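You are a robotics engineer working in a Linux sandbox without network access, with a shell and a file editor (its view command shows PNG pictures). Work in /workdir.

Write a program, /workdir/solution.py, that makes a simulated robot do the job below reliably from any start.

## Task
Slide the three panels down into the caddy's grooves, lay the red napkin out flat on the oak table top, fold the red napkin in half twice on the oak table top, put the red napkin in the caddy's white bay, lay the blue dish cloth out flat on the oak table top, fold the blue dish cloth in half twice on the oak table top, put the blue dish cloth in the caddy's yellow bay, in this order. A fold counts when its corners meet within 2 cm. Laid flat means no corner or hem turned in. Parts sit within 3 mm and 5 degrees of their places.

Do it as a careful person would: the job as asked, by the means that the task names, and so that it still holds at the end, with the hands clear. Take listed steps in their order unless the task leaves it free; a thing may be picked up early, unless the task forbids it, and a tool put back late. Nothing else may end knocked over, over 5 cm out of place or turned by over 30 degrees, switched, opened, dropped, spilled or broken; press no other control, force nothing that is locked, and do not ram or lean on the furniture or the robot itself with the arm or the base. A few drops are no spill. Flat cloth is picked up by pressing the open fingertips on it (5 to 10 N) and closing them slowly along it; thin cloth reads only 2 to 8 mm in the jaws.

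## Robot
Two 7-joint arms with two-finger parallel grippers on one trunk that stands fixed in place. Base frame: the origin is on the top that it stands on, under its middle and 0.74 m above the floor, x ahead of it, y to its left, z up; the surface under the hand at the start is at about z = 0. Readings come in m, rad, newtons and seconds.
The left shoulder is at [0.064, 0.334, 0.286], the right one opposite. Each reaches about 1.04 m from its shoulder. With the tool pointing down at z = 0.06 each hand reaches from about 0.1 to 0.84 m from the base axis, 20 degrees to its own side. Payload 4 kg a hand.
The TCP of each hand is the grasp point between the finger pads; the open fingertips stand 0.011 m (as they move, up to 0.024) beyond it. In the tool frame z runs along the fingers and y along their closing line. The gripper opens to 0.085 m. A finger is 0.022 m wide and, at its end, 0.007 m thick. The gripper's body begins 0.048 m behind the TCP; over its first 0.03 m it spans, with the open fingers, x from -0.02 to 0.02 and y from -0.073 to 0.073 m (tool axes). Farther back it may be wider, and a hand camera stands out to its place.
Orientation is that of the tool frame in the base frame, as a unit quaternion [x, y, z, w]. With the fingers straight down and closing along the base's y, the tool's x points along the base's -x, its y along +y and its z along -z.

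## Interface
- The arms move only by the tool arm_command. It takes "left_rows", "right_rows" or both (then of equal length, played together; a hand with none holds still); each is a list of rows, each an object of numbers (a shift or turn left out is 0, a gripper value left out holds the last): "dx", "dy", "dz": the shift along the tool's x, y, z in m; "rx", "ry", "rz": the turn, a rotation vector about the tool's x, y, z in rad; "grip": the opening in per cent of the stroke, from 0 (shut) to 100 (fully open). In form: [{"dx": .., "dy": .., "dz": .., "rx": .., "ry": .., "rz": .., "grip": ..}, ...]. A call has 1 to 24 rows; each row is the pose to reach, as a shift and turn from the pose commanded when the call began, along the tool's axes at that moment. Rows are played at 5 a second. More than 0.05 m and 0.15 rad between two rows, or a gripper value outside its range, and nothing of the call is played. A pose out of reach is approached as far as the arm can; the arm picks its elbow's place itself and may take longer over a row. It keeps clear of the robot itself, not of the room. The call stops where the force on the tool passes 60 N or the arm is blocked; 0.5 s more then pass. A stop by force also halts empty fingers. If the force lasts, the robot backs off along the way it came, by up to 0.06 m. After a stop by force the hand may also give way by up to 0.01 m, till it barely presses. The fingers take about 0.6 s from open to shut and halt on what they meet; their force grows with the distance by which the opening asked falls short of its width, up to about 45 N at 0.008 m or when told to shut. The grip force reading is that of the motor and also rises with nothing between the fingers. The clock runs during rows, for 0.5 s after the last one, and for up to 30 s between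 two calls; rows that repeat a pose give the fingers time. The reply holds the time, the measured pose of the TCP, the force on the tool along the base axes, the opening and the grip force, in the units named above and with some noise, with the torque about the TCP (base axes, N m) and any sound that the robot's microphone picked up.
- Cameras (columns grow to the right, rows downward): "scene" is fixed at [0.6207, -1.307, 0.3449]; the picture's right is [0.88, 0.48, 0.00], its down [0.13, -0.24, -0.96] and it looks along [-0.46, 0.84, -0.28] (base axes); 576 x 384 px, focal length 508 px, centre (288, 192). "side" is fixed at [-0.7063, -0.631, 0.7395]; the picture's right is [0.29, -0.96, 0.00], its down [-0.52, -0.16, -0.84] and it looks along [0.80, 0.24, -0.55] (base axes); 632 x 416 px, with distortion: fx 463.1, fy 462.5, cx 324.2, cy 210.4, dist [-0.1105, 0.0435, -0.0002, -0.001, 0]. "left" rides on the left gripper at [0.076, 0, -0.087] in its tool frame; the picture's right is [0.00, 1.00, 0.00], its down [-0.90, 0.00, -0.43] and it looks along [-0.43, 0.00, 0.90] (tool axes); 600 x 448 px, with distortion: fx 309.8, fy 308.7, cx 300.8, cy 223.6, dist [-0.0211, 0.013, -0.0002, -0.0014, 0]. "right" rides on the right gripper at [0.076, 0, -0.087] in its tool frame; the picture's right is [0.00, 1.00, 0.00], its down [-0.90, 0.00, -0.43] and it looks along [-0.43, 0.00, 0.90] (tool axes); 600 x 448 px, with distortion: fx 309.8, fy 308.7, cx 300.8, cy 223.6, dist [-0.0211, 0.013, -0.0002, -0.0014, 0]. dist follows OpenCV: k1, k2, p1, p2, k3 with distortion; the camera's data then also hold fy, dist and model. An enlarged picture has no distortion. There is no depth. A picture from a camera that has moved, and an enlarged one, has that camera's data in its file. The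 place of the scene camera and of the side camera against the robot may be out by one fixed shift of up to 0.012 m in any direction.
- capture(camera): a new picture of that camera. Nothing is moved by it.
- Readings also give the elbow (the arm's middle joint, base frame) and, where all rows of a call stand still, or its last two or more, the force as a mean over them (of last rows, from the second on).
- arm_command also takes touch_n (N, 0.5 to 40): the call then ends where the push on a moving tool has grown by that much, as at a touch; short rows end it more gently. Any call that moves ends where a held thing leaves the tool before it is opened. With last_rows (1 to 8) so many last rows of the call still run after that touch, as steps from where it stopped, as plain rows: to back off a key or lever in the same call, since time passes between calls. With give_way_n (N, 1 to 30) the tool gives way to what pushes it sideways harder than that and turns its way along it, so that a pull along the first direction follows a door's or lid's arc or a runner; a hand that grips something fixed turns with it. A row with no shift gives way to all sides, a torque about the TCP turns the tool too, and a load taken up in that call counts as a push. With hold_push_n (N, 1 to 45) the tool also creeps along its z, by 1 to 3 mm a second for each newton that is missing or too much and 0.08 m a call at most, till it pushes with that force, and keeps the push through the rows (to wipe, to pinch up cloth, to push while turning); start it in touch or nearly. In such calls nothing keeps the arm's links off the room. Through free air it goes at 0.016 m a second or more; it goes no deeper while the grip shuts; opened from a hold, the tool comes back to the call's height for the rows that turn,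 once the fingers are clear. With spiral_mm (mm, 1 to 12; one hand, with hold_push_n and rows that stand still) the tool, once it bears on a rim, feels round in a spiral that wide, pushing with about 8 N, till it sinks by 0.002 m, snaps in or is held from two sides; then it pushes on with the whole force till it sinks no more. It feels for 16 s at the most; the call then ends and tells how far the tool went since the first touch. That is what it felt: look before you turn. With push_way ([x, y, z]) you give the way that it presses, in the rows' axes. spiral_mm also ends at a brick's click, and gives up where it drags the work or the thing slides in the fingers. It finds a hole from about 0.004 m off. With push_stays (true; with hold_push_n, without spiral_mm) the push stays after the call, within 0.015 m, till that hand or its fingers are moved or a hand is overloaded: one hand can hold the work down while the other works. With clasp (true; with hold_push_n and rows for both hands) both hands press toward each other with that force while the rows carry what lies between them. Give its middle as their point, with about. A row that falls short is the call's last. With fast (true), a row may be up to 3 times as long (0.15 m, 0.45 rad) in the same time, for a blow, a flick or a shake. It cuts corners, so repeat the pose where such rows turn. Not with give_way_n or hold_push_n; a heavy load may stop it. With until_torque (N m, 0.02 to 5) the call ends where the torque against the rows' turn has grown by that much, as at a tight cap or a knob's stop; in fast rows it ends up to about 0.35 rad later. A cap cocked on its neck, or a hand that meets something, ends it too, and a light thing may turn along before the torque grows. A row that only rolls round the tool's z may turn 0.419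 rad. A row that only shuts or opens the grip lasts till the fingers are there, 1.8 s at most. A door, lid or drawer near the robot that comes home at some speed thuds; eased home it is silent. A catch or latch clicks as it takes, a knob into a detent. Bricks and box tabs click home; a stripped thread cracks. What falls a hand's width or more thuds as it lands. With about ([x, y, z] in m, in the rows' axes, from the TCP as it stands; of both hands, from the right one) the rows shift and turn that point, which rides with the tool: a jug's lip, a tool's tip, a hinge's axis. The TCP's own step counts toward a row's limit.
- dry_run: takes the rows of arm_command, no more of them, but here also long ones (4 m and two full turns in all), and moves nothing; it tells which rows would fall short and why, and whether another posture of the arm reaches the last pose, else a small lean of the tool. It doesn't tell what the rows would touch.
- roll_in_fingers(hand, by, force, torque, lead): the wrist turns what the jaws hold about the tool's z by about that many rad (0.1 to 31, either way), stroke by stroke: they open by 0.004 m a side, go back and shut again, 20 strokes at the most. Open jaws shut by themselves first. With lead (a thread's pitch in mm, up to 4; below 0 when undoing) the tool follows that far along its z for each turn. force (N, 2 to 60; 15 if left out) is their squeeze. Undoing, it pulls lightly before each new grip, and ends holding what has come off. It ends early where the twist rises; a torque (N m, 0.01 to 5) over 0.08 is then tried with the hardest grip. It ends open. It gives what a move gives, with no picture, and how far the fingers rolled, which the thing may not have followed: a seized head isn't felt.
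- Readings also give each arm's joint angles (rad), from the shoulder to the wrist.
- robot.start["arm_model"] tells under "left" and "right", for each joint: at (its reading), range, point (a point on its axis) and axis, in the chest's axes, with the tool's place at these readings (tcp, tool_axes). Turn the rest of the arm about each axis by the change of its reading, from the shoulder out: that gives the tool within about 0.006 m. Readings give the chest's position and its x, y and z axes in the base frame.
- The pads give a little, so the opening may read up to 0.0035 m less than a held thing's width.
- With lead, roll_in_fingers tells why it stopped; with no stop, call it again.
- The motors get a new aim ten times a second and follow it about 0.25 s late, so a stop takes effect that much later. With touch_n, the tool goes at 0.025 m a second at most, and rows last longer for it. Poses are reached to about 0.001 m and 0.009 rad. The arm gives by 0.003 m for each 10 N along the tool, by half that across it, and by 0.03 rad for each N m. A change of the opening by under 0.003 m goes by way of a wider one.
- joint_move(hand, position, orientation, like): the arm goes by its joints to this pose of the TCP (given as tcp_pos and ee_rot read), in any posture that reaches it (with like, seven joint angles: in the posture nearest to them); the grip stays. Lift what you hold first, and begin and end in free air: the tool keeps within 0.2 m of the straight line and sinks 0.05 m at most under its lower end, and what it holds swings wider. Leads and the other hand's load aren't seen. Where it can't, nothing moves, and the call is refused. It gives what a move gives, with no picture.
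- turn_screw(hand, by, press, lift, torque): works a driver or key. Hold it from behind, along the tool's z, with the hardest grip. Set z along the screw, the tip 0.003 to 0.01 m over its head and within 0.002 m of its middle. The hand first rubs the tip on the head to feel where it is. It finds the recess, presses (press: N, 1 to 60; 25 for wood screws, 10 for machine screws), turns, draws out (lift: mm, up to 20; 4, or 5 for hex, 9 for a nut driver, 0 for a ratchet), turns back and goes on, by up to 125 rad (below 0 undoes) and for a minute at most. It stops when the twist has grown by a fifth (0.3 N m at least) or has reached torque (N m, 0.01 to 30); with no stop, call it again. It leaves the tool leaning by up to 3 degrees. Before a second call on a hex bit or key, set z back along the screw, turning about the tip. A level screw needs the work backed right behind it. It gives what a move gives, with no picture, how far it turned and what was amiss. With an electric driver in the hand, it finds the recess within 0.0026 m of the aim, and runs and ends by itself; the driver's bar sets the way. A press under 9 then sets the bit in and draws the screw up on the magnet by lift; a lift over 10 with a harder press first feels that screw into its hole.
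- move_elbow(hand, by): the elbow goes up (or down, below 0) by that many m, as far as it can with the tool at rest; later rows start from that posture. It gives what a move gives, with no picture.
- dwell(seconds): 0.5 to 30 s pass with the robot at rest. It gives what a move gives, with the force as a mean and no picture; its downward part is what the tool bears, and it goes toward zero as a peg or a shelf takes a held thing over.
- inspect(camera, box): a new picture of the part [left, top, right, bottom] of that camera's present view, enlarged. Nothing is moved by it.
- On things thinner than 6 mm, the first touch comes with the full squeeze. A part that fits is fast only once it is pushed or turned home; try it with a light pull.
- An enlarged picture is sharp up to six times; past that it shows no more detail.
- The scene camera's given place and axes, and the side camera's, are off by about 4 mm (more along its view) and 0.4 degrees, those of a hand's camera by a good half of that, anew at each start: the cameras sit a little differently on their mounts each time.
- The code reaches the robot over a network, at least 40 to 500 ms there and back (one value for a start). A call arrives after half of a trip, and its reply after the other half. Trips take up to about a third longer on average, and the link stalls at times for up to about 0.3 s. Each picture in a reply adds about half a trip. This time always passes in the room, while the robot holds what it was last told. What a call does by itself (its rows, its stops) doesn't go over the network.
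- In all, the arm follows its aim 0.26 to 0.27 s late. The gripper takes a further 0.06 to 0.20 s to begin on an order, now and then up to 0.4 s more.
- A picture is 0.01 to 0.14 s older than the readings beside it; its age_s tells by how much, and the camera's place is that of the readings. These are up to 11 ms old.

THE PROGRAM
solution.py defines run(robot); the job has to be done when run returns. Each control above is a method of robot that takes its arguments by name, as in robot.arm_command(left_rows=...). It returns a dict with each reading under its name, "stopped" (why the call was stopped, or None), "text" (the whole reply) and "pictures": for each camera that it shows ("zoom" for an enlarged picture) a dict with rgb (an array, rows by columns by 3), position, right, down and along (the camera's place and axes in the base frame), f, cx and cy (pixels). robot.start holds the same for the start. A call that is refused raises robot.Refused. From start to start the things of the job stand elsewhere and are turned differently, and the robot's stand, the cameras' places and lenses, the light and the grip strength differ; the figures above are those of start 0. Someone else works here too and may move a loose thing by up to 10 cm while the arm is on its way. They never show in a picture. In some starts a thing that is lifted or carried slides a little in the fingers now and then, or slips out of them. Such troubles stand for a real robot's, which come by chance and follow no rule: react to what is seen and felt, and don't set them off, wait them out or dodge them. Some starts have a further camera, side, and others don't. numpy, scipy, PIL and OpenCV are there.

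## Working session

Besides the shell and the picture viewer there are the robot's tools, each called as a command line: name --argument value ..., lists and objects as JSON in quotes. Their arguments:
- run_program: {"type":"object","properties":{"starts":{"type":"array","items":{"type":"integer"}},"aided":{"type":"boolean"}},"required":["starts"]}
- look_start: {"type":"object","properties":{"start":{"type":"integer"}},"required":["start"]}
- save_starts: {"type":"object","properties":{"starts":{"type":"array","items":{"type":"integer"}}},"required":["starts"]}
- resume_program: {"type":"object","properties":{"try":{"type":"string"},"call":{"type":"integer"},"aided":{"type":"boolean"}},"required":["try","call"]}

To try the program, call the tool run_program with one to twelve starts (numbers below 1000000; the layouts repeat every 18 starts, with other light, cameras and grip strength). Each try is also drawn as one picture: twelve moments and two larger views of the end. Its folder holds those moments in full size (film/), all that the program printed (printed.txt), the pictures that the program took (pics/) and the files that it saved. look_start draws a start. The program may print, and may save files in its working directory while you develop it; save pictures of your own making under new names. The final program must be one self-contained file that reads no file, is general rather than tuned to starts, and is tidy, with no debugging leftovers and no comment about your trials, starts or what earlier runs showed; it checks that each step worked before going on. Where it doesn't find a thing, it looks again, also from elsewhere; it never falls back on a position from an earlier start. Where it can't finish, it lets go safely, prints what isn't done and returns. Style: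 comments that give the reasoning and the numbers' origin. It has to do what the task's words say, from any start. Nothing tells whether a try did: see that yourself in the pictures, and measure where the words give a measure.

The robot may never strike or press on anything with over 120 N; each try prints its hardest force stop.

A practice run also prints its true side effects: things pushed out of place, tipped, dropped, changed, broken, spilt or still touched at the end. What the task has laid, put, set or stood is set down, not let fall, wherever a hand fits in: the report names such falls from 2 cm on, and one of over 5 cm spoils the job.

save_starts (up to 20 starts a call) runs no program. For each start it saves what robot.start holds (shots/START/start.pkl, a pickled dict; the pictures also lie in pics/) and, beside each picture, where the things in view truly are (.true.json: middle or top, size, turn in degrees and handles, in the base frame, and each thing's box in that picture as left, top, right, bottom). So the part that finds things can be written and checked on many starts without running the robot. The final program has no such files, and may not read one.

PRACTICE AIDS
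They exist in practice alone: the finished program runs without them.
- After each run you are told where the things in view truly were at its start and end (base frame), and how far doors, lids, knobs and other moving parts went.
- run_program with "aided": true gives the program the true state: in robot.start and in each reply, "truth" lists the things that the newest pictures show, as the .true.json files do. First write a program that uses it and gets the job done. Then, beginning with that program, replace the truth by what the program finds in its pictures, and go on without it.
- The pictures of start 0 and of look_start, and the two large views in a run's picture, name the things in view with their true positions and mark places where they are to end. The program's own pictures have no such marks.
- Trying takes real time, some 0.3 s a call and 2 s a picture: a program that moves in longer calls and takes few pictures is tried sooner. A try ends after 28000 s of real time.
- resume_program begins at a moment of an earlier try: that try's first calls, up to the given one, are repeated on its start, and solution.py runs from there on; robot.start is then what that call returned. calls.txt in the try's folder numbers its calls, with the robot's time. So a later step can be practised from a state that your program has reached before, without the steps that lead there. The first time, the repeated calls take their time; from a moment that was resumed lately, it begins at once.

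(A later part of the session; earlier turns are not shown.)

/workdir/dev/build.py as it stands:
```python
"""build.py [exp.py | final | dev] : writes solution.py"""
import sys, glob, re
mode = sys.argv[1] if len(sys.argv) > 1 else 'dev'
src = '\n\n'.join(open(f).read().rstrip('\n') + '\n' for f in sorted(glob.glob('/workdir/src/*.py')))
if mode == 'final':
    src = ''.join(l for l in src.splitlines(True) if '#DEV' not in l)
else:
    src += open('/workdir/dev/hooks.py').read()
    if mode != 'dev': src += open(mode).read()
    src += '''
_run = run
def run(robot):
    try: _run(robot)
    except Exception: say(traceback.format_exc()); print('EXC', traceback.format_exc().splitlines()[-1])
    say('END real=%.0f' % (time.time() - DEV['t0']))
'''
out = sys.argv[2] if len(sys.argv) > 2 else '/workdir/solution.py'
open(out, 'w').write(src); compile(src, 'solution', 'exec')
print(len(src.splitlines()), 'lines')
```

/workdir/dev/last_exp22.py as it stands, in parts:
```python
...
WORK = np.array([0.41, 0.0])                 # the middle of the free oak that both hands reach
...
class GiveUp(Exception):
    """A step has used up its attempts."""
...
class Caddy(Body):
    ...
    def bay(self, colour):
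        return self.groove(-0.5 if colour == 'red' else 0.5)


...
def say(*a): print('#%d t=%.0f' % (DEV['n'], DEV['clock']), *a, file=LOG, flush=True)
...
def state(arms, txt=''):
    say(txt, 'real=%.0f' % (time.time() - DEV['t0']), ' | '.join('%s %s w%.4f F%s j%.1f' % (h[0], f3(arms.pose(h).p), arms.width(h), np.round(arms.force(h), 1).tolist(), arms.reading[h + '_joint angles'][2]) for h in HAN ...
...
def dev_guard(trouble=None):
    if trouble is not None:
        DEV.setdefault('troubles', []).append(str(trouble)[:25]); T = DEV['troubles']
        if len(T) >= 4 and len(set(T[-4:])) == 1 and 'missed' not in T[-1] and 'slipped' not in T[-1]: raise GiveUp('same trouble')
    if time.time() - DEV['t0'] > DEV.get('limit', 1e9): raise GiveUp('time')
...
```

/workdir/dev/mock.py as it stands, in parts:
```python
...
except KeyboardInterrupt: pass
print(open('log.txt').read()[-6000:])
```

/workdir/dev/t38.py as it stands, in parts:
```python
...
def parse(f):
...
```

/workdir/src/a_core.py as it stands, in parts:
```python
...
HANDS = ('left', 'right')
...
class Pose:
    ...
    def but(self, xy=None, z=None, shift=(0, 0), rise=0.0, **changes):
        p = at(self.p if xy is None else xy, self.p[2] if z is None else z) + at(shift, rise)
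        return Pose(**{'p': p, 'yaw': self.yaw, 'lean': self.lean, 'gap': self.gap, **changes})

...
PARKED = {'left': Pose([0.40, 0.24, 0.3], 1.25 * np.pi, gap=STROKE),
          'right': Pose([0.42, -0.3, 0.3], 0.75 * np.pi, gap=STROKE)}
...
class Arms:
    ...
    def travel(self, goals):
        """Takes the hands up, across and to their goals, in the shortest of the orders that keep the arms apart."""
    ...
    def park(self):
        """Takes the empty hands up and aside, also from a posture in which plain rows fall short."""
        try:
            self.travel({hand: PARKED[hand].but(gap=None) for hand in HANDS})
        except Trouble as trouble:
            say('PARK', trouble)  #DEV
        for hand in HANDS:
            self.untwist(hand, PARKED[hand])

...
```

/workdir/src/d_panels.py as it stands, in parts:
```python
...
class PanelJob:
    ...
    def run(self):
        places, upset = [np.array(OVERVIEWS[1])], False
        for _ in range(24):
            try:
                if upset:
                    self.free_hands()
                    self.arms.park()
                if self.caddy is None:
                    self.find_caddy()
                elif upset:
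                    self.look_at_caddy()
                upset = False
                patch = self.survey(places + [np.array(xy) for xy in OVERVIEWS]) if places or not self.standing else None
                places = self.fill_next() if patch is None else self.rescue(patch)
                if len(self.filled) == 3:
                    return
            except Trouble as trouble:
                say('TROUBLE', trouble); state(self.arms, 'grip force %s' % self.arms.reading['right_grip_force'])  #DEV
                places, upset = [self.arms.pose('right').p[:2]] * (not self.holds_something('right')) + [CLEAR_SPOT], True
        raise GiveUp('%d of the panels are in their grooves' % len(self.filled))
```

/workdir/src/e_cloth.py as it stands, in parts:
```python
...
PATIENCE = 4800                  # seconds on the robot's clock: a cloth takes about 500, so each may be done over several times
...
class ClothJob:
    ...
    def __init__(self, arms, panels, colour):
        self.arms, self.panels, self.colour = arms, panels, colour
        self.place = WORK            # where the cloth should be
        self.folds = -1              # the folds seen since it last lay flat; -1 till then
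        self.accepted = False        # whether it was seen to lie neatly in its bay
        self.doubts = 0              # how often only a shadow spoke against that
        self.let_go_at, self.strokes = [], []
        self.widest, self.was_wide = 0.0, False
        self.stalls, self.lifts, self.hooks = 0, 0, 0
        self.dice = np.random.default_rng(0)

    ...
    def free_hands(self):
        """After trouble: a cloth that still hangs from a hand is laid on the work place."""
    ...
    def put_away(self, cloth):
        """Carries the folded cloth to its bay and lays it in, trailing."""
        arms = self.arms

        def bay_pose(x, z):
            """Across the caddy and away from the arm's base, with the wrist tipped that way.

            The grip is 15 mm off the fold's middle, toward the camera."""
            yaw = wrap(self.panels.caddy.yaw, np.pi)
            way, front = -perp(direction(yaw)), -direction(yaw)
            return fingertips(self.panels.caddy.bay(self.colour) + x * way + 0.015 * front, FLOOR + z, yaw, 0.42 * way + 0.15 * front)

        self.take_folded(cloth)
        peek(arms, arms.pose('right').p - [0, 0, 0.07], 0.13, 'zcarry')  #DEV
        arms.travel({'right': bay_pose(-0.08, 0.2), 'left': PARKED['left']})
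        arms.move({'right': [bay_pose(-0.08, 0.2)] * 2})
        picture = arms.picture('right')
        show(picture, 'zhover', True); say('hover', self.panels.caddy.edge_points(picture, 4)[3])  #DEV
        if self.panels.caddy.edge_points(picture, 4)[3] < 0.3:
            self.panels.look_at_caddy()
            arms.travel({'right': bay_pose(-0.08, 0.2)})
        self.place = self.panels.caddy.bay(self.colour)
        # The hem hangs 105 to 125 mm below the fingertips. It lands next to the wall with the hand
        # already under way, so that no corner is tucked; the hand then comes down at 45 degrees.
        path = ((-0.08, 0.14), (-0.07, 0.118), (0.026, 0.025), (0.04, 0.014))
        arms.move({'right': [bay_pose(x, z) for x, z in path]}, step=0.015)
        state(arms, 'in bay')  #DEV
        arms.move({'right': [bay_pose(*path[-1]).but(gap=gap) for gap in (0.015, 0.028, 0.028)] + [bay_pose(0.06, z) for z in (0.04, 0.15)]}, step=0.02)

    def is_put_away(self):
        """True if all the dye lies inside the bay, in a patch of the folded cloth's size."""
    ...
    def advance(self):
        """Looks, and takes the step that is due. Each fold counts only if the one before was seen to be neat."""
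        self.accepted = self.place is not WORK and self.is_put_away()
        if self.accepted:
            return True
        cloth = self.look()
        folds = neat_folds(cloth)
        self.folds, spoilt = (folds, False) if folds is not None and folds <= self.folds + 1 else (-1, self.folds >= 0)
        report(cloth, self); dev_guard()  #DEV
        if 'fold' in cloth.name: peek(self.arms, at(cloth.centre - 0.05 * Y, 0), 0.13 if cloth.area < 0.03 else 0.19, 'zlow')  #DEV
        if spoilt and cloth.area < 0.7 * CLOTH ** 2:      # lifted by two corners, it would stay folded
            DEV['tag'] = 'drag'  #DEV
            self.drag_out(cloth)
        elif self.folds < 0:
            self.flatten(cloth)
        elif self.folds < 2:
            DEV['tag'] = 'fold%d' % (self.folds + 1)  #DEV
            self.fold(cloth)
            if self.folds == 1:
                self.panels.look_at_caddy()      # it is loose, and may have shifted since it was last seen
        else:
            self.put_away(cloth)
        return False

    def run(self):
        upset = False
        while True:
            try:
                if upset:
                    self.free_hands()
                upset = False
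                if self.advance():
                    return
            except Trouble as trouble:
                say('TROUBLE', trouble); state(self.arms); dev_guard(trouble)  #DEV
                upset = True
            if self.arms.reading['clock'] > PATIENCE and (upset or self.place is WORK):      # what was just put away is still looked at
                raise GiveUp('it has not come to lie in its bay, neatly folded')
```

```bash
cd /workdir; grep -A12 Traceback runs/022_start60/log.txt | tail -6; python3 dev/build.py final /tmp/final.py; python3 -m pyflakes /tmp/final.py 2>&1 | head; grep -nE "\b(say|state|peek|show|draw|keep|report|dev_\w+|true_panel|f3)\(|DEV" /tmp/final.py; python3 - <<'EOF'
import re,ast
src=open('/tmp/final.py').read(); t=ast.parse(src)
names=[n.name for n in ast.walk(t) if isinstance(n,(ast.FunctionDef,ast.ClassDef))]
for n in t.body:
    if isinstance(n,ast.Assign):
        for x in ast.walk(n.targets[0]):
            if isinstance(x,ast.Name): names.append(x.id)
for n in set(names):
    if len(re.findall(r'\b%s\b'%n,src))<2: print('unused',n)
attrs=set(re.findall(r'self\.(\w+)',src))
for a in attrs:
    if len(re.findall(r'\.%s\b'%a,src))<2 and a not in names: print('attr once',a)
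# undefined globals
import builtins,symtable
def walk(s):
    for sym in s.get_symbols():
        if sym.is_global() and sym.is_referenced() and sym.get_name() not in G and not hasattr(builtins,sym.get_name()): print('undefined',sym.get_name(),s.get_name())
    for c in s.get_children(): walk(c)
S=symtable.symtable(src,'f','exec'); G={s.get_name() for s in S.get_symbols() if s.is_assigned() or s.is_imported() or s.is_namespace()}
walk(S)
# unused locals
def loc(s):
    if s.get_type()=='function':
        for sym in s.get_symbols():
            if sym.is_local() and not sym.is_referenced() and sym.get_name()!='_' and not sym.get_name().startswith('.'):
                used=any(sym.get_name() in [x.get_name() for x in c.get_symbols()] for c in allc(s))
                if not used: print('unused local',sym.get_name(),s.get_name())
    for c in s.get_children(): loc(c)
def allc(s):
    for c in s.get_children():
        yield c; yield from allc(c)
loc(S)
print(max(len(l) for l in src.splitlines()))
EOF
```

```text
  File "solution.py", line 1294, in free_hands
    self.let_go(opens)
    ~~~~~~~~~~~^^^^^^^
  File "solution.py", line 1286, in let_go
    self.arms.move({h: [now[h].but(gap=gap * f, rise=0.002 * k) for k, f in enumerate((0.4, 0.7, 1, 1))]
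    ~~~~~~~~~~~~~~^^^^^^^^^^^^^^^^^^^^^^^^^^^^^^^^^^^^^^^^^^^^^^^^^^^^^^^^^^^^^^^^^^^^^^^^^^^^^^^^^^^^^^
python3.13: No module named pyflakesTraceback (most recent call last):
  File "/workdir/dev/build.py", line 18, in <module>
    open(out, 'w').write(src); compile(src, 'solution', 'exec')
                               ~~~~~~~^^^^^^^^^^^^^^^^^^^^^^^^^
  File "solution", line 351
    for hand in HANDS:
    ^^^
IndentationError: expected an indented block after 'except' statement on line 350
Traceback (most recent call last):
  File "<stdin>", line 2, in <module>
IndentationError: expected an indented block after 'except' statement on line 350
```

```bash
cd /workdir; cat src/b_see.py; ls runs/026_start96 | head -20; ls runs/026_start96/pics | wc -l; ls runs/026_start96/pics | head; head -5 runs/026_start96/calls.txt; ls runs/026_start96/film
```

```text
# ---------------------------------------------------------------------------------------------
# Pictures
# ---------------------------------------------------------------------------------------------

def project(picture, points):
    """Base-frame points to pixels, with (0, 0) at the middle of the first pixel."""
    rays = np.asarray(points, float) - picture['position']
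    depth = np.maximum(rays @ picture['along'], 1e-3)
    x, y = rays @ picture['right'] / depth, rays @ picture['down'] / depth
    if picture.get('dist') is not None:
        k1, k2, p1, p2, k3 = picture['dist']
        r2 = np.minimum(x * x + y * y, 3.0)
        gain = 1 + r2 * (k1 + r2 * (k2 + r2 * k3))
        x, y = x * gain + 2 * p1 * x * y + p2 * (r2 + 2 * x * x), y * gain + p1 * (r2 + 2 * y * y) + 2 * p2 * x * y
    return np.stack([picture['cx'] + picture['f'] * x, picture['cy'] + picture.get('fy', picture['f']) * y], -1) - 0.5


def disc(radius):
    return cv2.getStructuringElement(cv2.MORPH_ELLIPSE, (2 * radius + 1, 2 * radius + 1))


def opened(mask, radius):
    return cv2.morphologyEx(mask.astype(np.uint8), cv2.MORPH_OPEN, disc(radius))


class TopView:
    """A picture redrawn as a true-to-scale map of a level plane: up is +x, left is +y."""

    def __init__(self, picture, centre, half, z=0.002, scale=0.001):
        self.centre, self.scale, self.size = np.array(centre[:2], float), scale, int(2 * half / scale)
        rows, columns = np.mgrid[:self.size, :self.size]
        xy = self.place(np.stack([columns, rows], -1))
        uv = project(picture, np.dstack([xy, np.full(rows.shape, z)])).astype(np.float32)
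        height, width = picture['rgb'].shape[:2]
        self.seen = (uv[..., 0] > 1) & (uv[..., 0] < width - 2) & (uv[..., 1] > 1) & (uv[..., 1] < height - 2)
        self.uv, self.rgb = uv, cv2.remap(picture['rgb'], uv, None, cv2.INTER_LINEAR)

    def redrawn(self, mask):
        return cv2.remap(mask.astype(np.uint8), self.uv, None, cv2.INTER_NEAREST)

    def place(self, pixel):
        return self.centre - (np.asarray(pixel, float)[..., ::-1] - (self.size - 1) / 2) * self.scale

    def pixel(self, place):
        return ((self.centre - np.asarray(place)[..., :2]) / self.scale + (self.size - 1) / 2)[..., ::-1]

    def sample(self, image, place):
        uv = np.clip(np.round(self.pixel(place)).astype(int), 0, self.size - 1)
        return image[uv[..., 1], uv[..., 0]]

    def shading(self, blur):
        """By what share the brightness changes from one pixel to the next."""
        shade = np.log(cv2.GaussianBlur(self.rgb.max(2).astype(np.float32), (0, 0), blur) + 8)
        return np.hypot(cv2.Sobel(shade, cv2.CV_32F, 1, 0), cv2.Sobel(shade, cv2.CV_32F, 0, 1)) / 8


def tints(rgb, oak=(0, 0, 1)):
    """log(R/G), log(G/B) and brightness. Taken against the oak's, they are free of light and colour cast."""
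    smooth = cv2.GaussianBlur(rgb.astype(np.float32), (0, 0), 0.8) + 4
    return (np.log(smooth[..., 0] / smooth[..., 1]) - oak[0], np.log(smooth[..., 1] / smooth[..., 2]) - oak[1],
            smooth.mean(2) / oak[2])


def oak_tints(rgb, seen=True):
    rg, gb, light = tints(rgb)
    oak = seen & (gb > 0.36) & (gb < 1.0) & (rg > 0.12) & (rg < 0.75)
    return [np.median(v[oak]) for v in (rg, gb, light)] if oak.sum() > 200 else [0.43, 0.6, 110]


def dye_mask(rgb, oak, colour):
    rg, gb, _ = tints(rgb, oak)
    return ((rg - gb > 0.45) & (rg > 0.15)) if colour == 'red' else ((gb < -0.65) & (rg < -0.4))


class Tip:
    """A point of a cloth's outline. Quality, 0 to 1, tells how much it looks like a true corner."""

    def __init__(self, p, inward, quality):
        self.p, self.inward, self.quality = p, inward, quality


class Quad:
    """Four straight lines fitted to an outline, and how the outline departs from them."""

    def __init__(self, outline):
        box = cv2.boxPoints(cv2.minAreaRect((outline * 1000).astype(np.float32))).astype(float) / 1000
        box = box[np.argsort([heading(p - box.mean(0)) for p in box])]
        normals, offsets, self.bulge = [], [], 0.0
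        for a, b in zip(box, np.roll(box, -1, 0)):
            u, length = unit(b - a), norm(b - a)
            along, depth = (outline - a) @ u, (outline - a) @ perp(u)
            side = (np.abs(along / length - 0.5) < 0.35) & (depth < 0.4 * min(norm(box[1] - box[0]), norm(box[2] - box[1])))
            if side.sum() < 10:
                raise ValueError('not four-sided')
            along, depth = along[side], depth[side]
            weight = np.ones(len(along))
            for _ in range(8):      # reweighting lets a turned-in corner drop out of the fit
                slope, level = np.polyfit(along, depth, 1, w=weight)
                error = depth - level - slope * along
                weight = 1 / (1 + (error / 0.003) ** 2)
            self.bulge = max(self.bulge, np.abs(error[np.abs(along / length - 0.5) < 0.22]).max(initial=0))
            normals.append(perp(unit(u + slope * perp(u))))
            offsets.append(normals[-1] @ (a + level * perp(u)))
        self.corners = np.array([np.linalg.solve([normals[i - 1], normals[i]], [offsets[i - 1], offsets[i]]) for i in range(4)])
        self.inward = np.array([unit(normals[i - 1] + normals[i]) for i in range(4)])
        self.skew = max(abs(normals[i - 1] @ normals[i]) for i in range(4))
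        # How far the cloth stops short of each corner, measured along the diagonal.
        depths = [(outline - c) @ d for c, d in zip(self.corners, self.inward)]
        self.missing = np.array([depth.min() for depth in depths])
        # The width of each corner's last 3 mm: 6 mm and some blur for a right angle, far more for a turned-in one.
        self.blunt = np.array([np.ptp(outline[depth < depth.min() + 0.003] @ perp(d)) for depth, d in zip(depths, self.inward)])
        self.edges = np.roll(self.corners, -1, 0) - self.corners
        self.sides = np.linalg.norm(self.edges, axis=1)
        self.centre = self.corners.mean(0)

    def axis(self, way):
        """The quad's axis nearest to `way`, with its extent along and across that axis."""
        axes = [(self.edges[i] - self.edges[i + 2]) / 2 for i in range(2)]
        along, across = sorted(axes, key=lambda a: -abs(unit(a) @ way))
        return unit(along) * np.sign(along @ way), norm(along), norm(across)


class Cloth:
    """The red or the blue cloth, with its white stripes, as it lies in a top view. Area 0: not seen."""

    def __init__(self, view, colour):
        self.view, self.area = view, 0.0
        oak = oak_tints(view.rgb, view.seen)
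        _, gb, light = tints(view.rgb, oak)
        dyed = opened(dye_mask(view.rgb, oak, colour) & view.seen, 1)
        # White counts only within a stripe's width (18 mm) of the dye.
        near = cv2.dilate(opened(dyed, 2), disc(round(0.018 / view.scale))) > 0
        white = near & view.seen & (gb < -0.22) & (light > 0.45)
        both = cv2.morphologyEx((dyed | white).astype(np.uint8), cv2.MORPH_CLOSE, disc(1))
        both = cv2.morphologyEx(both, cv2.MORPH_OPEN, np.ones((2, 2), np.uint8), anchor=(0, 0)) | dyed
        contours = cv2.findContours(both, cv2.RETR_EXTERNAL, cv2.CHAIN_APPROX_NONE)[0]
        contour = max(contours, key=cv2.contourArea, default=None)
        if contour is None or cv2.contourArea(contour) * view.scale ** 2 < 0.002:
            return
        self.mask = cv2.drawContours(np.zeros_like(both), [contour], -1, 1, -1)
        self.dye, self.white = opened(dyed, 2) & self.mask, white & (dyed == 0) & (self.mask > 0)
        self.area = self.mask.sum() * view.scale ** 2
        self.depth = cv2.distanceTransform(self.mask, cv2.DIST_L2, 5) * view.scale
        self.cut_off = bool((np.pad(cv2.dilate(self.mask, disc(2)), 1, 'edge') > 0)[~np.pad(view.seen, 1)].any())
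        self.points = view.place(np.argwhere(self.mask[::4, ::4])[:, ::-1] * 4)
        self.centre = self.points.mean(0)
        ring = view.place(np.vstack([contour[:, 0], contour[:1, 0]]))
        run = np.r_[0, np.cumsum(np.linalg.norm(np.diff(ring, axis=0), axis=1))]
        self.outline = np.stack([np.interp(np.arange(0, run[-1], 0.001), run, ring[:, k]) for k in range(2)], 1)
        if self.bends(8).sum() < 0:
            self.outline = self.outline[::-1]      # counter-clockwise, a point each millimetre

    def bends(self, reach):
        """The outline's turning angle at each point, between chords of `reach` millimetres."""
        a, b = self.outline - np.roll(self.outline, reach, 0), np.roll(self.outline, -reach, 0) - self.outline
        return np.arctan2(a[:, 0] * b[:, 1] - a[:, 1] * b[:, 0], (a * b).sum(1))

    def creases(self):
        """0 to 1 for each pixel: the shading that a flap's edge, a pleat or a bunch leaves on the dye."""
        plain = (self.depth > 0.005) & (cv2.dilate(self.white.astype(np.uint8), disc(5)) == 0)
        return np.clip((self.view.shading(1.5) - 0.006) / 0.01, 0, 1) * plain

    def stripe_normals(self):
        """For each of the points a complex number that lies across the stripe there, and is 0 away from stripes."""
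        stripes = cv2.GaussianBlur(self.white.astype(np.float32), (0, 0), 3)
        slope = cv2.Sobel(stripes, cv2.CV_32F, 0, 1) + 1j * cv2.Sobel(stripes, cv2.CV_32F, 1, 0)
        return self.view.sample(slope * (self.depth > 0.008), self.points)

    def tips(self):
        """The outline's points. A true corner is a smooth right angle with the stripes along one side."""
        middle, wide = self.bends(22), self.bends(45)
        creases = self.view.sample(self.creases(), self.points)
        slope = self.stripe_normals()
        count, taken, tips = len(wide), [], []
        for i in np.argsort(-(middle + wide)):
            if middle[i] + wide[i] < 1.2 or any(abs(wrap(i - j, count)) < 45 for j in taken):
                continue
            p = self.outline[i]
            inward = unit(unit(self.outline[(i + 40) % count] - p) + unit(self.outline[i - 40] - p))
            distance = np.linalg.norm(self.points - p, axis=1)
            close = slope[distance < 0.11]
            # Fourth powers make both sides of a right angle alike: 1 if the stripes run along one of them.
            aligned = -np.real((close ** 4).sum() * np.exp(-4j * heading(inward))) / ((np.abs(close) ** 4).sum() + 1e-6)
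            quality = np.exp(-((wide[i] - 1.5) / 0.6) ** 2 - creases[distance < 0.07].mean() / 0.15)
            taken.append(i)
            tips.append(Tip(p, inward, quality * (0.7 + 0.3 * aligned)))
        return tips

    def quad(self):
        """The fitted quad, or None if the cloth is nothing like a rectangle."""
        try:
            quad = Quad(self.outline)
        except (ValueError, np.linalg.LinAlgError):
            return None
        return quad if quad.skew < 0.35 and quad.bulge < 0.03 else None
calls.txt
film
film.png
log.txt
p001_look.pkl
p002_look.pkl
p003_look.pkl
p004_look.pkl
p005_look.pkl
p006_look.pkl
p007_look.pkl
p008_red.pkl
p009_red.pkl
p010_reddrag.pkl
p011_redspread.pkl
p012_redspread.pkl
p013_redflip.pkl
p014_redhems.pkl
p015_redplough.pkl
p017_redfold1.pkl
178
000_left.json
000_left.png
000_right.json
000_right.png
000_scene.json
000_scene.png
000_side.json
000_side.png
007_zoom.json
007_zoom.png
1 4.3 s arm_command
2 8.6 s arm_command
3 12.8 s joint_move
4 13.7 s arm_command
5 13.8 s inspect
00_0s.png
01_52s.png
02_96s.png
03_185s.png
04_304s.png
05_476s.png
06_663s.png
07_826s.png
08_1019s.png
09_1399s.png
10_1721s.png
11_2037s.png
```

```bash
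cd /workdir; python3 - <<'EOF'
def sub(f,a,b):
    s=open(f).read(); assert s.count(a)==1,(f,a,s.count(a)); open(f,'w').write(s.replace(a,b))
sub('src/a_core.py',"import re\n","import re\nfrom contextlib import suppress\n")
sub('src/a_core.py',"""        try:
            self.travel({hand: PARKED[hand].but(gap=None) for hand in HANDS})
        except Trouble as trouble:
            say('PARK', trouble)  #DEV
""","""        with suppress(Trouble):
            self.travel({hand: PARKED[hand].but(gap=None) for hand in HANDS})
""")
sub('src/e_cloth.py',"""                say('TROUBLE', trouble); state(self.arms); dev_guard(trouble)  #DEV
""","""                say('TROUBLE', trouble); state(self.arms); dev_guard(trouble)  #DEV
                print('Looking at the %s cloth again: %s.' % (self.colour, trouble))
""")
sub('src/d_panels.py',"""state(self.arms, 'grip force %s' % self.arms.reading['right_grip_force'])  #DEV
""","""state(self.arms, 'grip force %s' % self.arms.reading['right_grip_force'])  #DEV
                print('Looking at the panels again: %s.' % trouble)
""")
EOF
cat > dev/lint.py <<'EOF'
import re,ast,sys
src=open(sys.argv[1]).read(); t=ast.parse(src)
names=[n.name for n in ast.walk(t) if isinstance(n,(ast.FunctionDef,ast.ClassDef))]
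for n in t.body:
    if isinstance(n,ast.Assign):
        for x in ast.walk(n.targets[0]):
            if isinstance(x,ast.Name): names.append(x.id)
    if isinstance(n,(ast.Import,ast.ImportFrom)): names+=[a.asname or a.name for a in n.names]
for n in set(names):
    if len(re.findall(r'\b%s\b'%n,src))<2: print('unused',n)
attrs=set(re.findall(r'self\.(\w+)',src))
for a in attrs:
    if len(re.findall(r'\.%s\b'%a,src))<2 and a not in names: print('attr once',a)
import builtins,symtable
def walk(s):
    for sym in s.get_symbols():
        if sym.is_global() and sym.is_referenced() and sym.get_name() not in G and not hasattr(builtins,sym.get_name()): print('undefined',sym.get_name(),s.get_name())
    for c in s.get_children(): walk(c)
S=symtable.symtable(src,'f','exec'); G={s.get_name() for s in S.get_symbols() if s.is_assigned() or s.is_imported() or s.is_namespace()}
walk(S)
def loc(s):
    if s.get_type()=='function':
        for sym in s.get_symbols():
            if sym.is_local() and not sym.is_referenced() and sym.get_name()!='_' and not sym.get_name().startswith('.'):
                used=any(sym.get_name() in [x.get_name() for x in c.get_symbols()] for c in allc(s))
                if not used: print('unused local',sym.get_name(),s.get_name())
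    for c in s.get_children(): loc(c)
def allc(s):
    for c in s.get_children():
        yield c; yield from allc(c)
loc(S)
print('longest line',max(len(l) for l in src.splitlines()))
EOF
python3 dev/build.py final /tmp/final.py; grep -nE "\b(say|state|peek|show|draw|keep|report|dev_\w+|true_panel|f3)\(|DEV" /tmp/final.py; python3 dev/lint.py /tmp/final.py; cat src/c_caddy.py
```

```text
1734 lines
unused local hand yaws_for
unused local xy yaws_for
unused local lean yaws_for
unused local z yaws_for
unused local poses genexpr
unused local self holding
unused local self poses
unused local k rows_between
unused local i rows_between
unused local arriving travel
unused local stages travel
unused local self axis
unused local run __init__
unused local green green_ends
unused local ys solids
unused local top solids
unused local x height
unused local y height
unused local reach fit
unused local bordered find
unused local labels find
unused local self edges
unused local picture edges
unused local middle edges
unused local solids fit_fallen
unused local search fit_fallen
unused local attempt slide_in
unused local rise shut
unused local now shut
unused local p shut
unused local now pinch_corners
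unused local height hover
unused local gap let_go
unused local now let_go
unused local inset drag_out
unused local self corner_pairs
unused local i plan_lift
unused local way spread
unused local half spread
unused local path spread
unused local rise iron
unused local offsets plan_fold
unused local end plan_fold
unused local start plan_fold
unused local centre hands
unused local z hands
unused local turn hands
unused local lean hands
unused local span pinch_both_layers
unused local lifts fold
unused local spots take_folded
longest line 153
# ---------------------------------------------------------------------------------------------
# Seeing the caddy and the panels. Their sizes were measured in pictures from above.
# ---------------------------------------------------------------------------------------------

RIM, FLOOR = 0.04, 0.008         # heights of the caddy's walls and of its floor
PITCH = 0.195                    # from groove to groove
POST = 0.013                     # from a groove's middle to the bay's coloured floor
BEAM = 0.1057                    # half the caddy's width
LONG, THICK, TALL = 0.196, 0.009, 0.065      # a panel; its top is level over 80 mm and slopes to 40 mm at the ends
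PANEL_CORNERS = np.array([[side * x, y, z - TALL / 2] for x, z in ((LONG / 2, 0), (LONG / 2, 0.04), (0.04, TALL))
                          for side in (-1, 1) for y in (-THICK / 2, THICK / 2)])
STAND = 0.01                     # height of the panels' feet in their stand


def green_mask(picture):
    rg, gb, light = tints(picture['rgb'], picture['oak'])
    return (rg < -0.33) & (gb > -0.27) & (gb < 0.3) & (light < 2.1)


def corrected(picture, error):
    """The picture's camera, shifted along and turned about its own axes."""
    axes = np.stack([picture[name] for name in ('right', 'down', 'along')], 1)
    right, down, along = (axes @ Rotation.from_rotvec(error[3:]).as_matrix()).T
    return {**picture, 'position': picture['position'] + axes @ error[:3], 'right': right, 'down': down, 'along': along}


def green_ends(picture, pixels, outward, reach):
    """How many pixels outward of each given one the green ends. NaN where no such edge is in reach."""
    steps = np.arange(-reach - 3, reach + 3.1, 0.5)
    uv = (pixels[:, None] + steps[:, None] * outward[:, None]).astype(np.float32)
    green, rgb = (cv2.remap(image.astype(np.float32), uv[..., 0], uv[..., 1], cv2.INTER_LINEAR, borderValue=(np.nan,) * 3)
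                  for image in (green_mask(picture), picture['rgb']))
    drops = np.stack([green[:, i - 6:i].mean(1) - green[:, i + 1:i + 7].mean(1) for i in range(6, len(steps) - 6)], 1)
    best = np.argmax(np.nan_to_num(drops) - 0.1 * np.abs(steps[6:-6]) / reach, 1)
    rows = np.arange(len(best))
    # Across the edge one colour blends into the other; the shares add up to its place within a pixel.
    blend = rgb[rows[:, None], best[:, None] + np.arange(1, 12)]
    change = blend[:, :1] - blend[:, -1:]
    share = ((blend - blend[:, -1:]) * change).sum(2) / ((change ** 2).sum(2) + 1)
    place = steps[best + 1] + 0.5 * (np.clip(share, 0, 1).sum(1) - 0.5)
    return np.where(drops[rows, best] > 0.6, place, np.nan)


class Body:
    """A green thing of known shape that stands at xy, with its length along `yaw`."""

    def __init__(self, xy, yaw):
        self.xy, self.yaw, self.match = np.array(xy, float), yaw, 0.0

    @property
    def along(self):
        return direction(self.yaw)

    def placed(self, points):
        points = np.asarray(points, float)
        level = self.xy + points[..., :1] * self.along + points[..., 1:2] * perp(self.along)
        return np.concatenate([level, points[..., 2:]], -1)

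    def solids(self):
        """The corners of each of its blocks, in the base frame."""
        return [self.placed([[x, y, z] for x in xs for y in ys for z in (0, top)]) for xs, ys, top in self.blocks]

    def height(self, xy):
        """Its height at these places, with a margin of 1.5 mm round each block."""
        x, y = (xy - self.xy) @ self.along, (xy - self.xy) @ perp(self.along)
        return np.max([top * (np.abs(x - np.mean(xs)) < np.ptp(xs) / 2 + 0.0015) * (np.abs(y - np.mean(ys)) < np.ptp(ys) / 2 + 0.0015)
                       for xs, ys, top in self.blocks], 0)

    def edge_points(self, picture, reach):
        """Points along the edges (own frame), where the picture shows them, the normals there, and the share found."""
        points, pixels, normals = [], [], []
        for a, b, inside in self.edges(picture):
            line = np.linspace(a, b, max(4, int(norm(np.subtract(a, b)) / 0.005)) + 2)[1:-1]
            uv = project(picture, self.placed(line))
            normal = perp(unit(uv[-1] - uv[0]))
            normal *= np.sign(normal @ (uv[0] - project(picture, self.placed(inside))))
            points, pixels, normals = points + list(line), pixels + list(uv), normals + [normal] * len(line)
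        points, pixels, normals = np.array(points), np.array(pixels), np.array(normals)
        shift = green_ends(picture, pixels, normals, reach)
        shown = ((pixels > 6) & (pixels < np.array(picture['rgb'].shape[1::-1]) - 7)).all(1)
        found = shown & np.isfinite(shift)
        return points[found], (pixels + shift[:, None] * normals)[found], normals[found], found.sum() / max(shown.sum(), 20)

    def fit(self, pictures, calibrate=False):
        """Moves the body till its edges lie on the pictures'. Returns the camera's error, if asked to find it."""
        error = np.zeros(6)
        for reach in (20, 8, 3):
            views = [self.edge_points(corrected(picture, error), reach) for picture in pictures]
            self.match = min(view[3] for view in views)
            if self.match < 0.1:
                break
            first = np.r_[self.xy, self.yaw, np.zeros(6 * calibrate)]
            # What the edges leave open stays as it was. The camera's mount is good to 3 mm and 0.3 degrees.
            spread = np.r_[0.03, 0.03, 0.2, [0.003] * 3, [0.005] * 3][:len(first)]

            def misfit(step):
                values = first + step * spread
                self.xy, self.yaw, error[:len(values) - 3] = values[:2], values[2], values[3:]
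                off = np.concatenate([((project(corrected(picture, error), self.placed(points)) - pixels) * normals).sum(1)
                                      for picture, (points, pixels, normals, _) in zip(pictures, views)])
                return np.r_[np.arcsinh(off / 0.5), 2 * step]      # arcsinh tames the false edges
            misfit(least_squares(misfit, np.zeros(len(first))).x)
        return error


class Caddy(Body):
    """Its length runs from the white bay to the yellow one."""

    # Blocks (x range, y range, top): the sills, the walls and the posts are green; the last is the floor.
    blocks = ([((x - POST, x + POST), (-BEAM, BEAM), FLOOR) for x in (-PITCH, 0, PITCH)]
              + [((-PITCH, PITCH), (side * 0.096, side * BEAM), RIM) for side in (-1, 1)]
              + [((x - POST, x + POST), (side * 0.085, side * BEAM), RIM) for x in (-PITCH, 0, PITCH) for side in (-1, 1)]
              + [((-PITCH, PITCH), (-BEAM, BEAM), FLOOR)])

    @classmethod
    def find(cls, picture, xy):
        view = TopView(picture, xy, 0.4, FLOOR, 0.002)
        rg, gb, light = tints(view.rgb, picture['oak'])
        bordered = cv2.dilate(opened(view.redrawn(green_mask(picture)), 1), disc(3)) > 0
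        middles = []
        for floor in ((gb < -0.27) & (gb > -0.6) & (light > 1.6) | dye_mask(view.rgb, picture['oak'], 'red'),      # the napkin may lie in it
                      (gb > 0.35) & (rg < 0.1)):
            count, labels, stats, centres = cv2.connectedComponentsWithStats(opened(floor & view.seen, 2))
            bays = [i for i in range(1, count) if stats[i, 4] * view.scale ** 2 > 0.012 and bordered[labels == i].sum() > 50]
            if not bays:
                return None
            middles.append(view.place(centres[max(bays, key=lambda i: stats[i, 4])]))
        return cls(np.mean(middles, 0), heading(middles[1] - middles[0])) if abs(norm(middles[1] - middles[0]) - PITCH) < 0.05 else None

    def edges(self, picture):
        """The walls' outer rims against the oak, and the green sills against the bays' floors."""
        rims = [([-0.2, y, RIM], [0.2, y, RIM], [0, 0, RIM]) for y in (-BEAM, BEAM)]
        sills = [([x + side * POST, -0.065, FLOOR], [x + side * POST, 0.065, FLOOR], [x, 0, FLOOR])
                 for x, side in ((-PITCH, 1), (0, -1), (0, 1), (PITCH, -1))]
        return rims + sills

    def groove(self, index):
        return self.xy + index * PITCH * self.along

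    def bay(self, colour):
        return self.groove(-0.5 if colour == 'red' else 0.5)


class Panel(Body):
    """A panel standing on its long edge, with its foot at the given height."""

    def __init__(self, xy, yaw, foot=STAND):
        super().__init__(xy, yaw)
        self.foot, self.corners = foot, PANEL_CORNERS + [0, 0, foot + TALL / 2]
        self.blocks = [((-LONG / 2, LONG / 2), (-THICK / 2, THICK / 2), foot + TALL)]

    def edges(self, picture):
        """The upper part of the outline; the stand's rails hide the foot."""
        ring = self.corners[cv2.convexHull(project(picture, self.placed(self.corners)).astype(np.float32), returnPoints=False)[:, 0]]
        middle = self.corners.mean(0)
        return [(a, b, middle) for a, b in zip(ring, np.roll(ring, 1, 0)) if min(a[2], b[2]) > self.foot + 0.01]

    def solids(self):
        return [self.placed(self.corners)]


class Stand(Body):
    """The wooden stand: a plate with a pair of rails for each of its three slots, 46 mm apart."""

    blocks = [((-0.1, 0.1), (-0.07, 0.07), STAND)] + [((-0.075, 0.075), (y - 0.013, y + 0.013), 0.024) for y in (-0.046, 0, 0.046)]


def shadow(picture, solids):
    """The mask that convex solids cover in a picture."""
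    mask = np.zeros(picture['rgb'].shape[:2], np.uint8)
    for corners in solids:
        cv2.fillConvexPoly(mask, cv2.convexHull((16 * project(picture, corners)).astype(np.int32)), 1, shift=4)
    return mask


def other_green(picture, solids):
    """The green in a picture that the known solids do not account for."""
    return green_mask(picture) & (cv2.dilate(shadow(picture, solids), disc(3)) == 0)


def green_patches(picture, xy, solids, z):
    """Middle, length (a vector), width and area of each patch of other green near xy, taken to be at height z."""
    view = TopView(picture, xy, 0.35, z)
    patches = []
    for contour in cv2.findContours(opened(view.redrawn(other_green(picture, solids)), 2), cv2.RETR_EXTERNAL, cv2.CHAIN_APPROX_SIMPLE)[0]:
        box = view.place(cv2.boxPoints(cv2.minAreaRect(contour)))
        width, length = sorted((box[1] - box[0], box[2] - box[1]), key=norm)
        patches.append((box.mean(0), length, norm(width), cv2.contourArea(contour) * view.scale ** 2))
    return sorted(patches, key=lambda patch: -patch[3])


def fit_fallen(pictures, solids, xy, yaw):
    """Middle and axes (length, thickness, foot to top) of a panel that lies anyhow near xy.

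    It takes the pose whose outline covers the most of the other green, and the least of what is
    not green, in all pictures. Returns also the share of that green which it covers."""
    worth = [other_green(picture, solids) - 0.7 * ~green_mask(picture) for picture in pictures]
    sums = [np.pad(np.cumsum(image, 1), ((0, 0), (1, 0))).astype(np.float32) for image in worth]

    def pose(v):
        return at(xy, 0.025) + 0.01 * v[:3], Rotation.from_euler('ZYX', [yaw + 0.1 * v[3], 0.1 * v[4], 0.3 * v[5]]).as_matrix()

    def cost(v):
        middle, axes = pose(v)
        corners = middle + PANEL_CORNERS @ axes.T
        total = 0.0
        for picture, running in zip(pictures, sums):      # the sum over a convex outline, from each row's running sum
            ring = cv2.convexHull(project(picture, corners).astype(np.float32))[:, 0]
            sides, rows = np.roll(ring, -1, 0) - ring, np.arange(len(running))[:, None]
            columns = ring[:, 0] + 0.5 + (rows - ring[:, 1]) * sides[:, 0] / np.where(sides[:, 1] == 0, 1e-4, sides[:, 1])
            left, right = columns[:, sides[:, 1] < 0].max(1), columns[:, sides[:, 1] >= 0].min(1)
            ends = np.stack([left, np.maximum(left, right)], 1).clip(0, running.shape[1] - 1).astype(np.float32)
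            total += np.diff(cv2.remap(running, ends, np.hstack([rows, rows]).astype(np.float32), cv2.INTER_LINEAR)).sum()
        return 3e5 * max(0.0, -corners[:, 2].min()) - total

    def search(v, rounds):
        simplex = np.vstack([v, v + np.eye(6)])
        return minimize(cost, v, method='Nelder-Mead', options={'initial_simplex': simplex, 'maxfev': rounds, 'xatol': 0.02, 'fatol': 2})

    tries = [search(np.array([0, 0, 0.5, 0, 0, roll / 0.3]), 250) for roll in np.arange(8) * np.pi / 4]
    for _ in range(2):
        tries = [search(result.x, 350) for result in sorted(tries, key=lambda result: result.fun)[:3]]
    best = min(tries, key=lambda result: result.fun)
    return pose(best.x) + (-best.fun / max(1, sum((image > 0).sum() for image in worth)),)
```

```bash
cd /workdir; python3 - <<'EOF'
def sub(f,a,b):
    s=open(f).read(); assert s.count(a)==1,(f,a,s.count(a)); open(f,'w').write(s.replace(a,b))
f='src/e_cloth.py'
sub(f,"""        self.accepted = False        # whether it was seen to lie neatly in its bay
""","""        self.delivered = False       # whether it was laid in its bay, and has not been found wanting there
        self.accepted = False        # whether it was seen to lie neatly there
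""")
sub(f,"""        self.place = self.panels.caddy.bay(self.colour)
""","""        self.place, self.delivered = self.panels.caddy.bay(self.colour), True
""")
sub(f,"""        self.accepted = self.place is not WORK and self.is_put_away()
        if self.accepted:
            return True
""","""        if self.delivered:
            self.delivered = self.accepted = self.is_put_away()
            if self.accepted:
                return True
            print('The %s cloth does not lie neatly in its bay.' % self.colour)
""")
sub(f,"""        if spoilt and cloth.area < 0.7""","""        if spoilt:
            print('Laying the %s cloth out anew.' % self.colour)
        if spoilt and cloth.area < 0.7""")
sub(f,"""        upset = False
        while True:
            try:
                if upset:
                    self.free_hands()
                upset = False
                if self.advance():""","""        upset = False
        for _ in range(200):      # a backstop for trouble that takes no time
            try:
                if upset:
                    self.free_hands()
                upset = False
                if self.advance():""")
sub(f,"""            if self.arms.reading['clock'] > PATIENCE and (upset or self.place is WORK):      # what was just put away is still looked at
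                raise GiveUp('it has not come to lie in its bay, neatly folded')""","""            if self.arms.reading['clock'] > PATIENCE and not self.delivered:
                break
        raise GiveUp('it has not come to lie in its bay, neatly folded')""")
EOF
tail -62 src/e_cloth.py; grep -h "TROUBLE" runs/02[3678]_start*/log.txt | sed 's/^#[0-9]* t=[0-9]* //' | cut -c1-70 | sed 's/[0-9]\+/N/g' | sort | uniq -c | sort -rn
```

```text
        view = TopView(picture, bay, 0.2, FLOOR + 0.005)
        dye = opened(view.redrawn(dye_mask(picture['rgb'], picture['oak'], self.colour)), 2)
        cv2.imwrite(keep(picture, self.colour + 'bay'), view.rgb[:, :, ::-1])  #DEV
        peek(self.arms, at(bay, FLOOR), 0.13, 'zbay', 'right')  #DEV
        if dye.sum() * view.scale ** 2 < 0.008:
            return False
        points = view.place(np.argwhere(dye)[:, ::-1]) - bay
        extent = max(np.abs(points @ caddy.along).max(), np.abs(points @ perp(caddy.along)).max())
        sides = cv2.minAreaRect(points.astype(np.float32))[1]
        say('BAY extent %.0f sides %.0f %.0f' % (1e3 * extent, 1e3 * sides[0], 1e3 * sides[1]), 'middle', f3(points.mean(0)))  #DEV
        stripes = 0.018 if self.colour == 'red' else 0.036      # white stripes may lie along one of its edges, or the dish cloth's along two
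        if extent > 0.103 or min(sides) < CLOTH / 2 - stripes or max(sides) > CLOTH / 2 + 0.018:
            return False
        # A shadow that is there a third time, after folding anew, is more likely a panel's than a layer's.
        doubt = not self.accepted and self.doubts < 2 and rumpled(view, dye, Y - X)
        self.doubts += doubt
        return not doubt

    def advance(self):
        """Looks, and takes the step that is due. Each fold counts only if the one before was seen to be neat."""
        if self.delivered:
            self.delivered = self.accepted = self.is_put_away()
            if self.accepted:
                return True
            print('The %s cloth does not lie neatly in its bay.' % self.colour)
        cloth = self.look()
        folds = neat_folds(cloth)
        self.folds, spoilt = (folds, False) if folds is not None and folds <= self.folds + 1 else (-1, self.folds >= 0)
        report(cloth, self); dev_guard()  #DEV
        if 'fold' in cloth.name: peek(self.arms, at(cloth.centre - 0.05 * Y, 0), 0.13 if cloth.area < 0.03 else 0.19, 'zlow')  #DEV
        if spoilt:
            print('Laying the %s cloth out anew.' % self.colour)
        if spoilt and cloth.area < 0.7 * CLOTH ** 2:      # lifted by two corners, it would stay folded
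            DEV['tag'] = 'drag'  #DEV
            self.drag_out(cloth)
        elif self.folds < 0:
            self.flatten(cloth)
        elif self.folds < 2:
            DEV['tag'] = 'fold%d' % (self.folds + 1)  #DEV
            self.fold(cloth)
            if self.folds == 1:
                self.panels.look_at_caddy()      # it is loose, and may have shifted since it was last seen
        else:
            self.put_away(cloth)
        return False

    def run(self):
        upset = False
        for _ in range(200):      # a backstop for trouble that takes no time
            try:
                if upset:
                    self.free_hands()
                upset = False
                if self.advance():
                    return
            except Trouble as trouble:
                say('TROUBLE', trouble); state(self.arms); dev_guard(trouble)  #DEV
                print('Looking at the %s cloth again: %s.' % (self.colour, trouble))
                upset = True
            if self.arms.reading['clock'] > PATIENCE and not self.delivered:
                break
        raise GiveUp('it has not come to lie in its bay, neatly folded')
     43 TROUBLE a pinch missed
     27 TROUBLE a corner has slipped
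     10 TROUBLE a hand fell short
      6 TROUBLE the cloth hung on a finger
      3 TROUBLE stopped in row N (right hand): the held thing left the tool; 
      3 TROUBLE stopped in row N (left hand): the held thing left the tool; t
      2 TROUBLE stopped in row N (right hand): the held thing left the tool; t
      2 TROUBLE stopped in row N (left hand): the held thing left the tool; th
      1 TROUBLE the panel has slid down in the fingers
      1 TROUBLE the arms would meet
      1 TROUBLE stopped in row N (right hand): the force on the tool passed it
      1 TROUBLE stopped in row N (left hand): the force on the tool passed its
      1 TROUBLE stopped in row N (left hand): the force on the tool passed it
```

```bash
cd /workdir; for s in 72 73 74 76 83; do tail -1 runs/023_start$s/log.txt; done; for s in 96 97 98 99; do tail -1 runs/026_start$s/log.txt; done; ls runs/021_start60/p0*.pkl | grep -v 'look\|zhover' | wc -l; ls runs/023_start73/*.pkl | xargs -n1 basename | tr '\n' ' '
```

```text
#257 t=575 END real=1443
#574 t=1457 END real=3687
#678 t=1646 END real=4046
#594 t=1585 END real=4015
#678 t=1774 END real=4076
#785 t=2037 END real=5064
#741 t=1897 END real=5103
#787 t=2137 END real=5029
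#475 t=1229 END real=3081
34
p001_look.pkl p002_look.pkl p003_look.pkl p004_look.pkl p005_look.pkl p006_look.pkl p007_look.pkl p008_red.pkl p009_red.pkl p010_reddrag.pkl p011_redspreadA.pkl p012_redspreadA.pkl p013_redflipA.pkl p014_redhems.pkl p015_redplough.pkl p016_reddraw.pkl p018_redfold1.pkl p021_look.pkl p022_redfold2.pkl p025_zhover.pkl p026_redbay.pkl p028_blue.pkl p029_blue.pkl p030_blue.pkl p031_blue.pkl p032_bluedrag.pkl p033_bluespreadA.pkl p034_bluespreadB.pkl p036_bluefold1.pkl p039_look.pkl p040_bluefold2.pkl p043_zhover.pkl p044_bluebay.pkl p046_redbay.pkl p048_blue.pkl p049_bluedrag.pkl p050_bluespreadA.pkl p051_bluespreadB.pkl p053_bluefold1.pkl p056_look.pkl p057_bluefold2.pkl p059_bluespreadB.pkl p060_bluedrag.pkl p061_bluespreadB.pkl p062_bluespreadA.pkl p063_bluespreadB.pkl p064_blueflipB.pkl p065_blueplough.pkl p066_bluedraw.pkl p067_blueplough.pkl p069_bluefold1.pkl p072_look.pkl p073_bluefold2.pkl p076_zhover.pkl p077_bluebay.pkl 
```

```bash
cd /workdir; python3 dev/build.py final; python3 dev/lint.py solution.py | grep -v "unused local"; sed -i "s/^print(open('log.txt').read()\[-6000:\])/if os.path.exists('log.txt'): print(open('log.txt').read()[-6000:])/" dev/mock.py
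for S in 026_start99 023_start74 023_start73; do echo == $S
P=$(ls runs/$S/p0*.pkl | grep -v 'look\|zhover')
W=0.003 PRE="$(cat dev/pre.txt)
Caddy.edge_points = lambda *a: (0,0,0,1)
ClothJob.hooked = lambda *a: False" timeout 250 python3 dev/mock.py 6 $P 2>&1 | tail -12; done
```

```text
1740 lines
longest line 153
== 026_start99
The blue cloth does not lie neatly in its bay.
Laying the blue cloth out anew.
== 023_start74
The job is done.
== 023_start73
LOW left [0.543 0.106 0.012]
LOW left [0.543 0.106 0.012]
LOW left [0.334 0.123 0.015]
LOW left [0.331 0.123 0.013]
LOW left [0.331 0.123 0.012]
LOW left [0.331 0.123 0.012]
LOW left [0.331 0.123 0.012]
LOW right [ 0.546 -0.108  0.016]
LOW right [ 0.546 -0.109  0.015]
LOW right [ 0.546 -0.109  0.015]
LOW right [ 0.546 -0.109  0.015]
The job is done.
```

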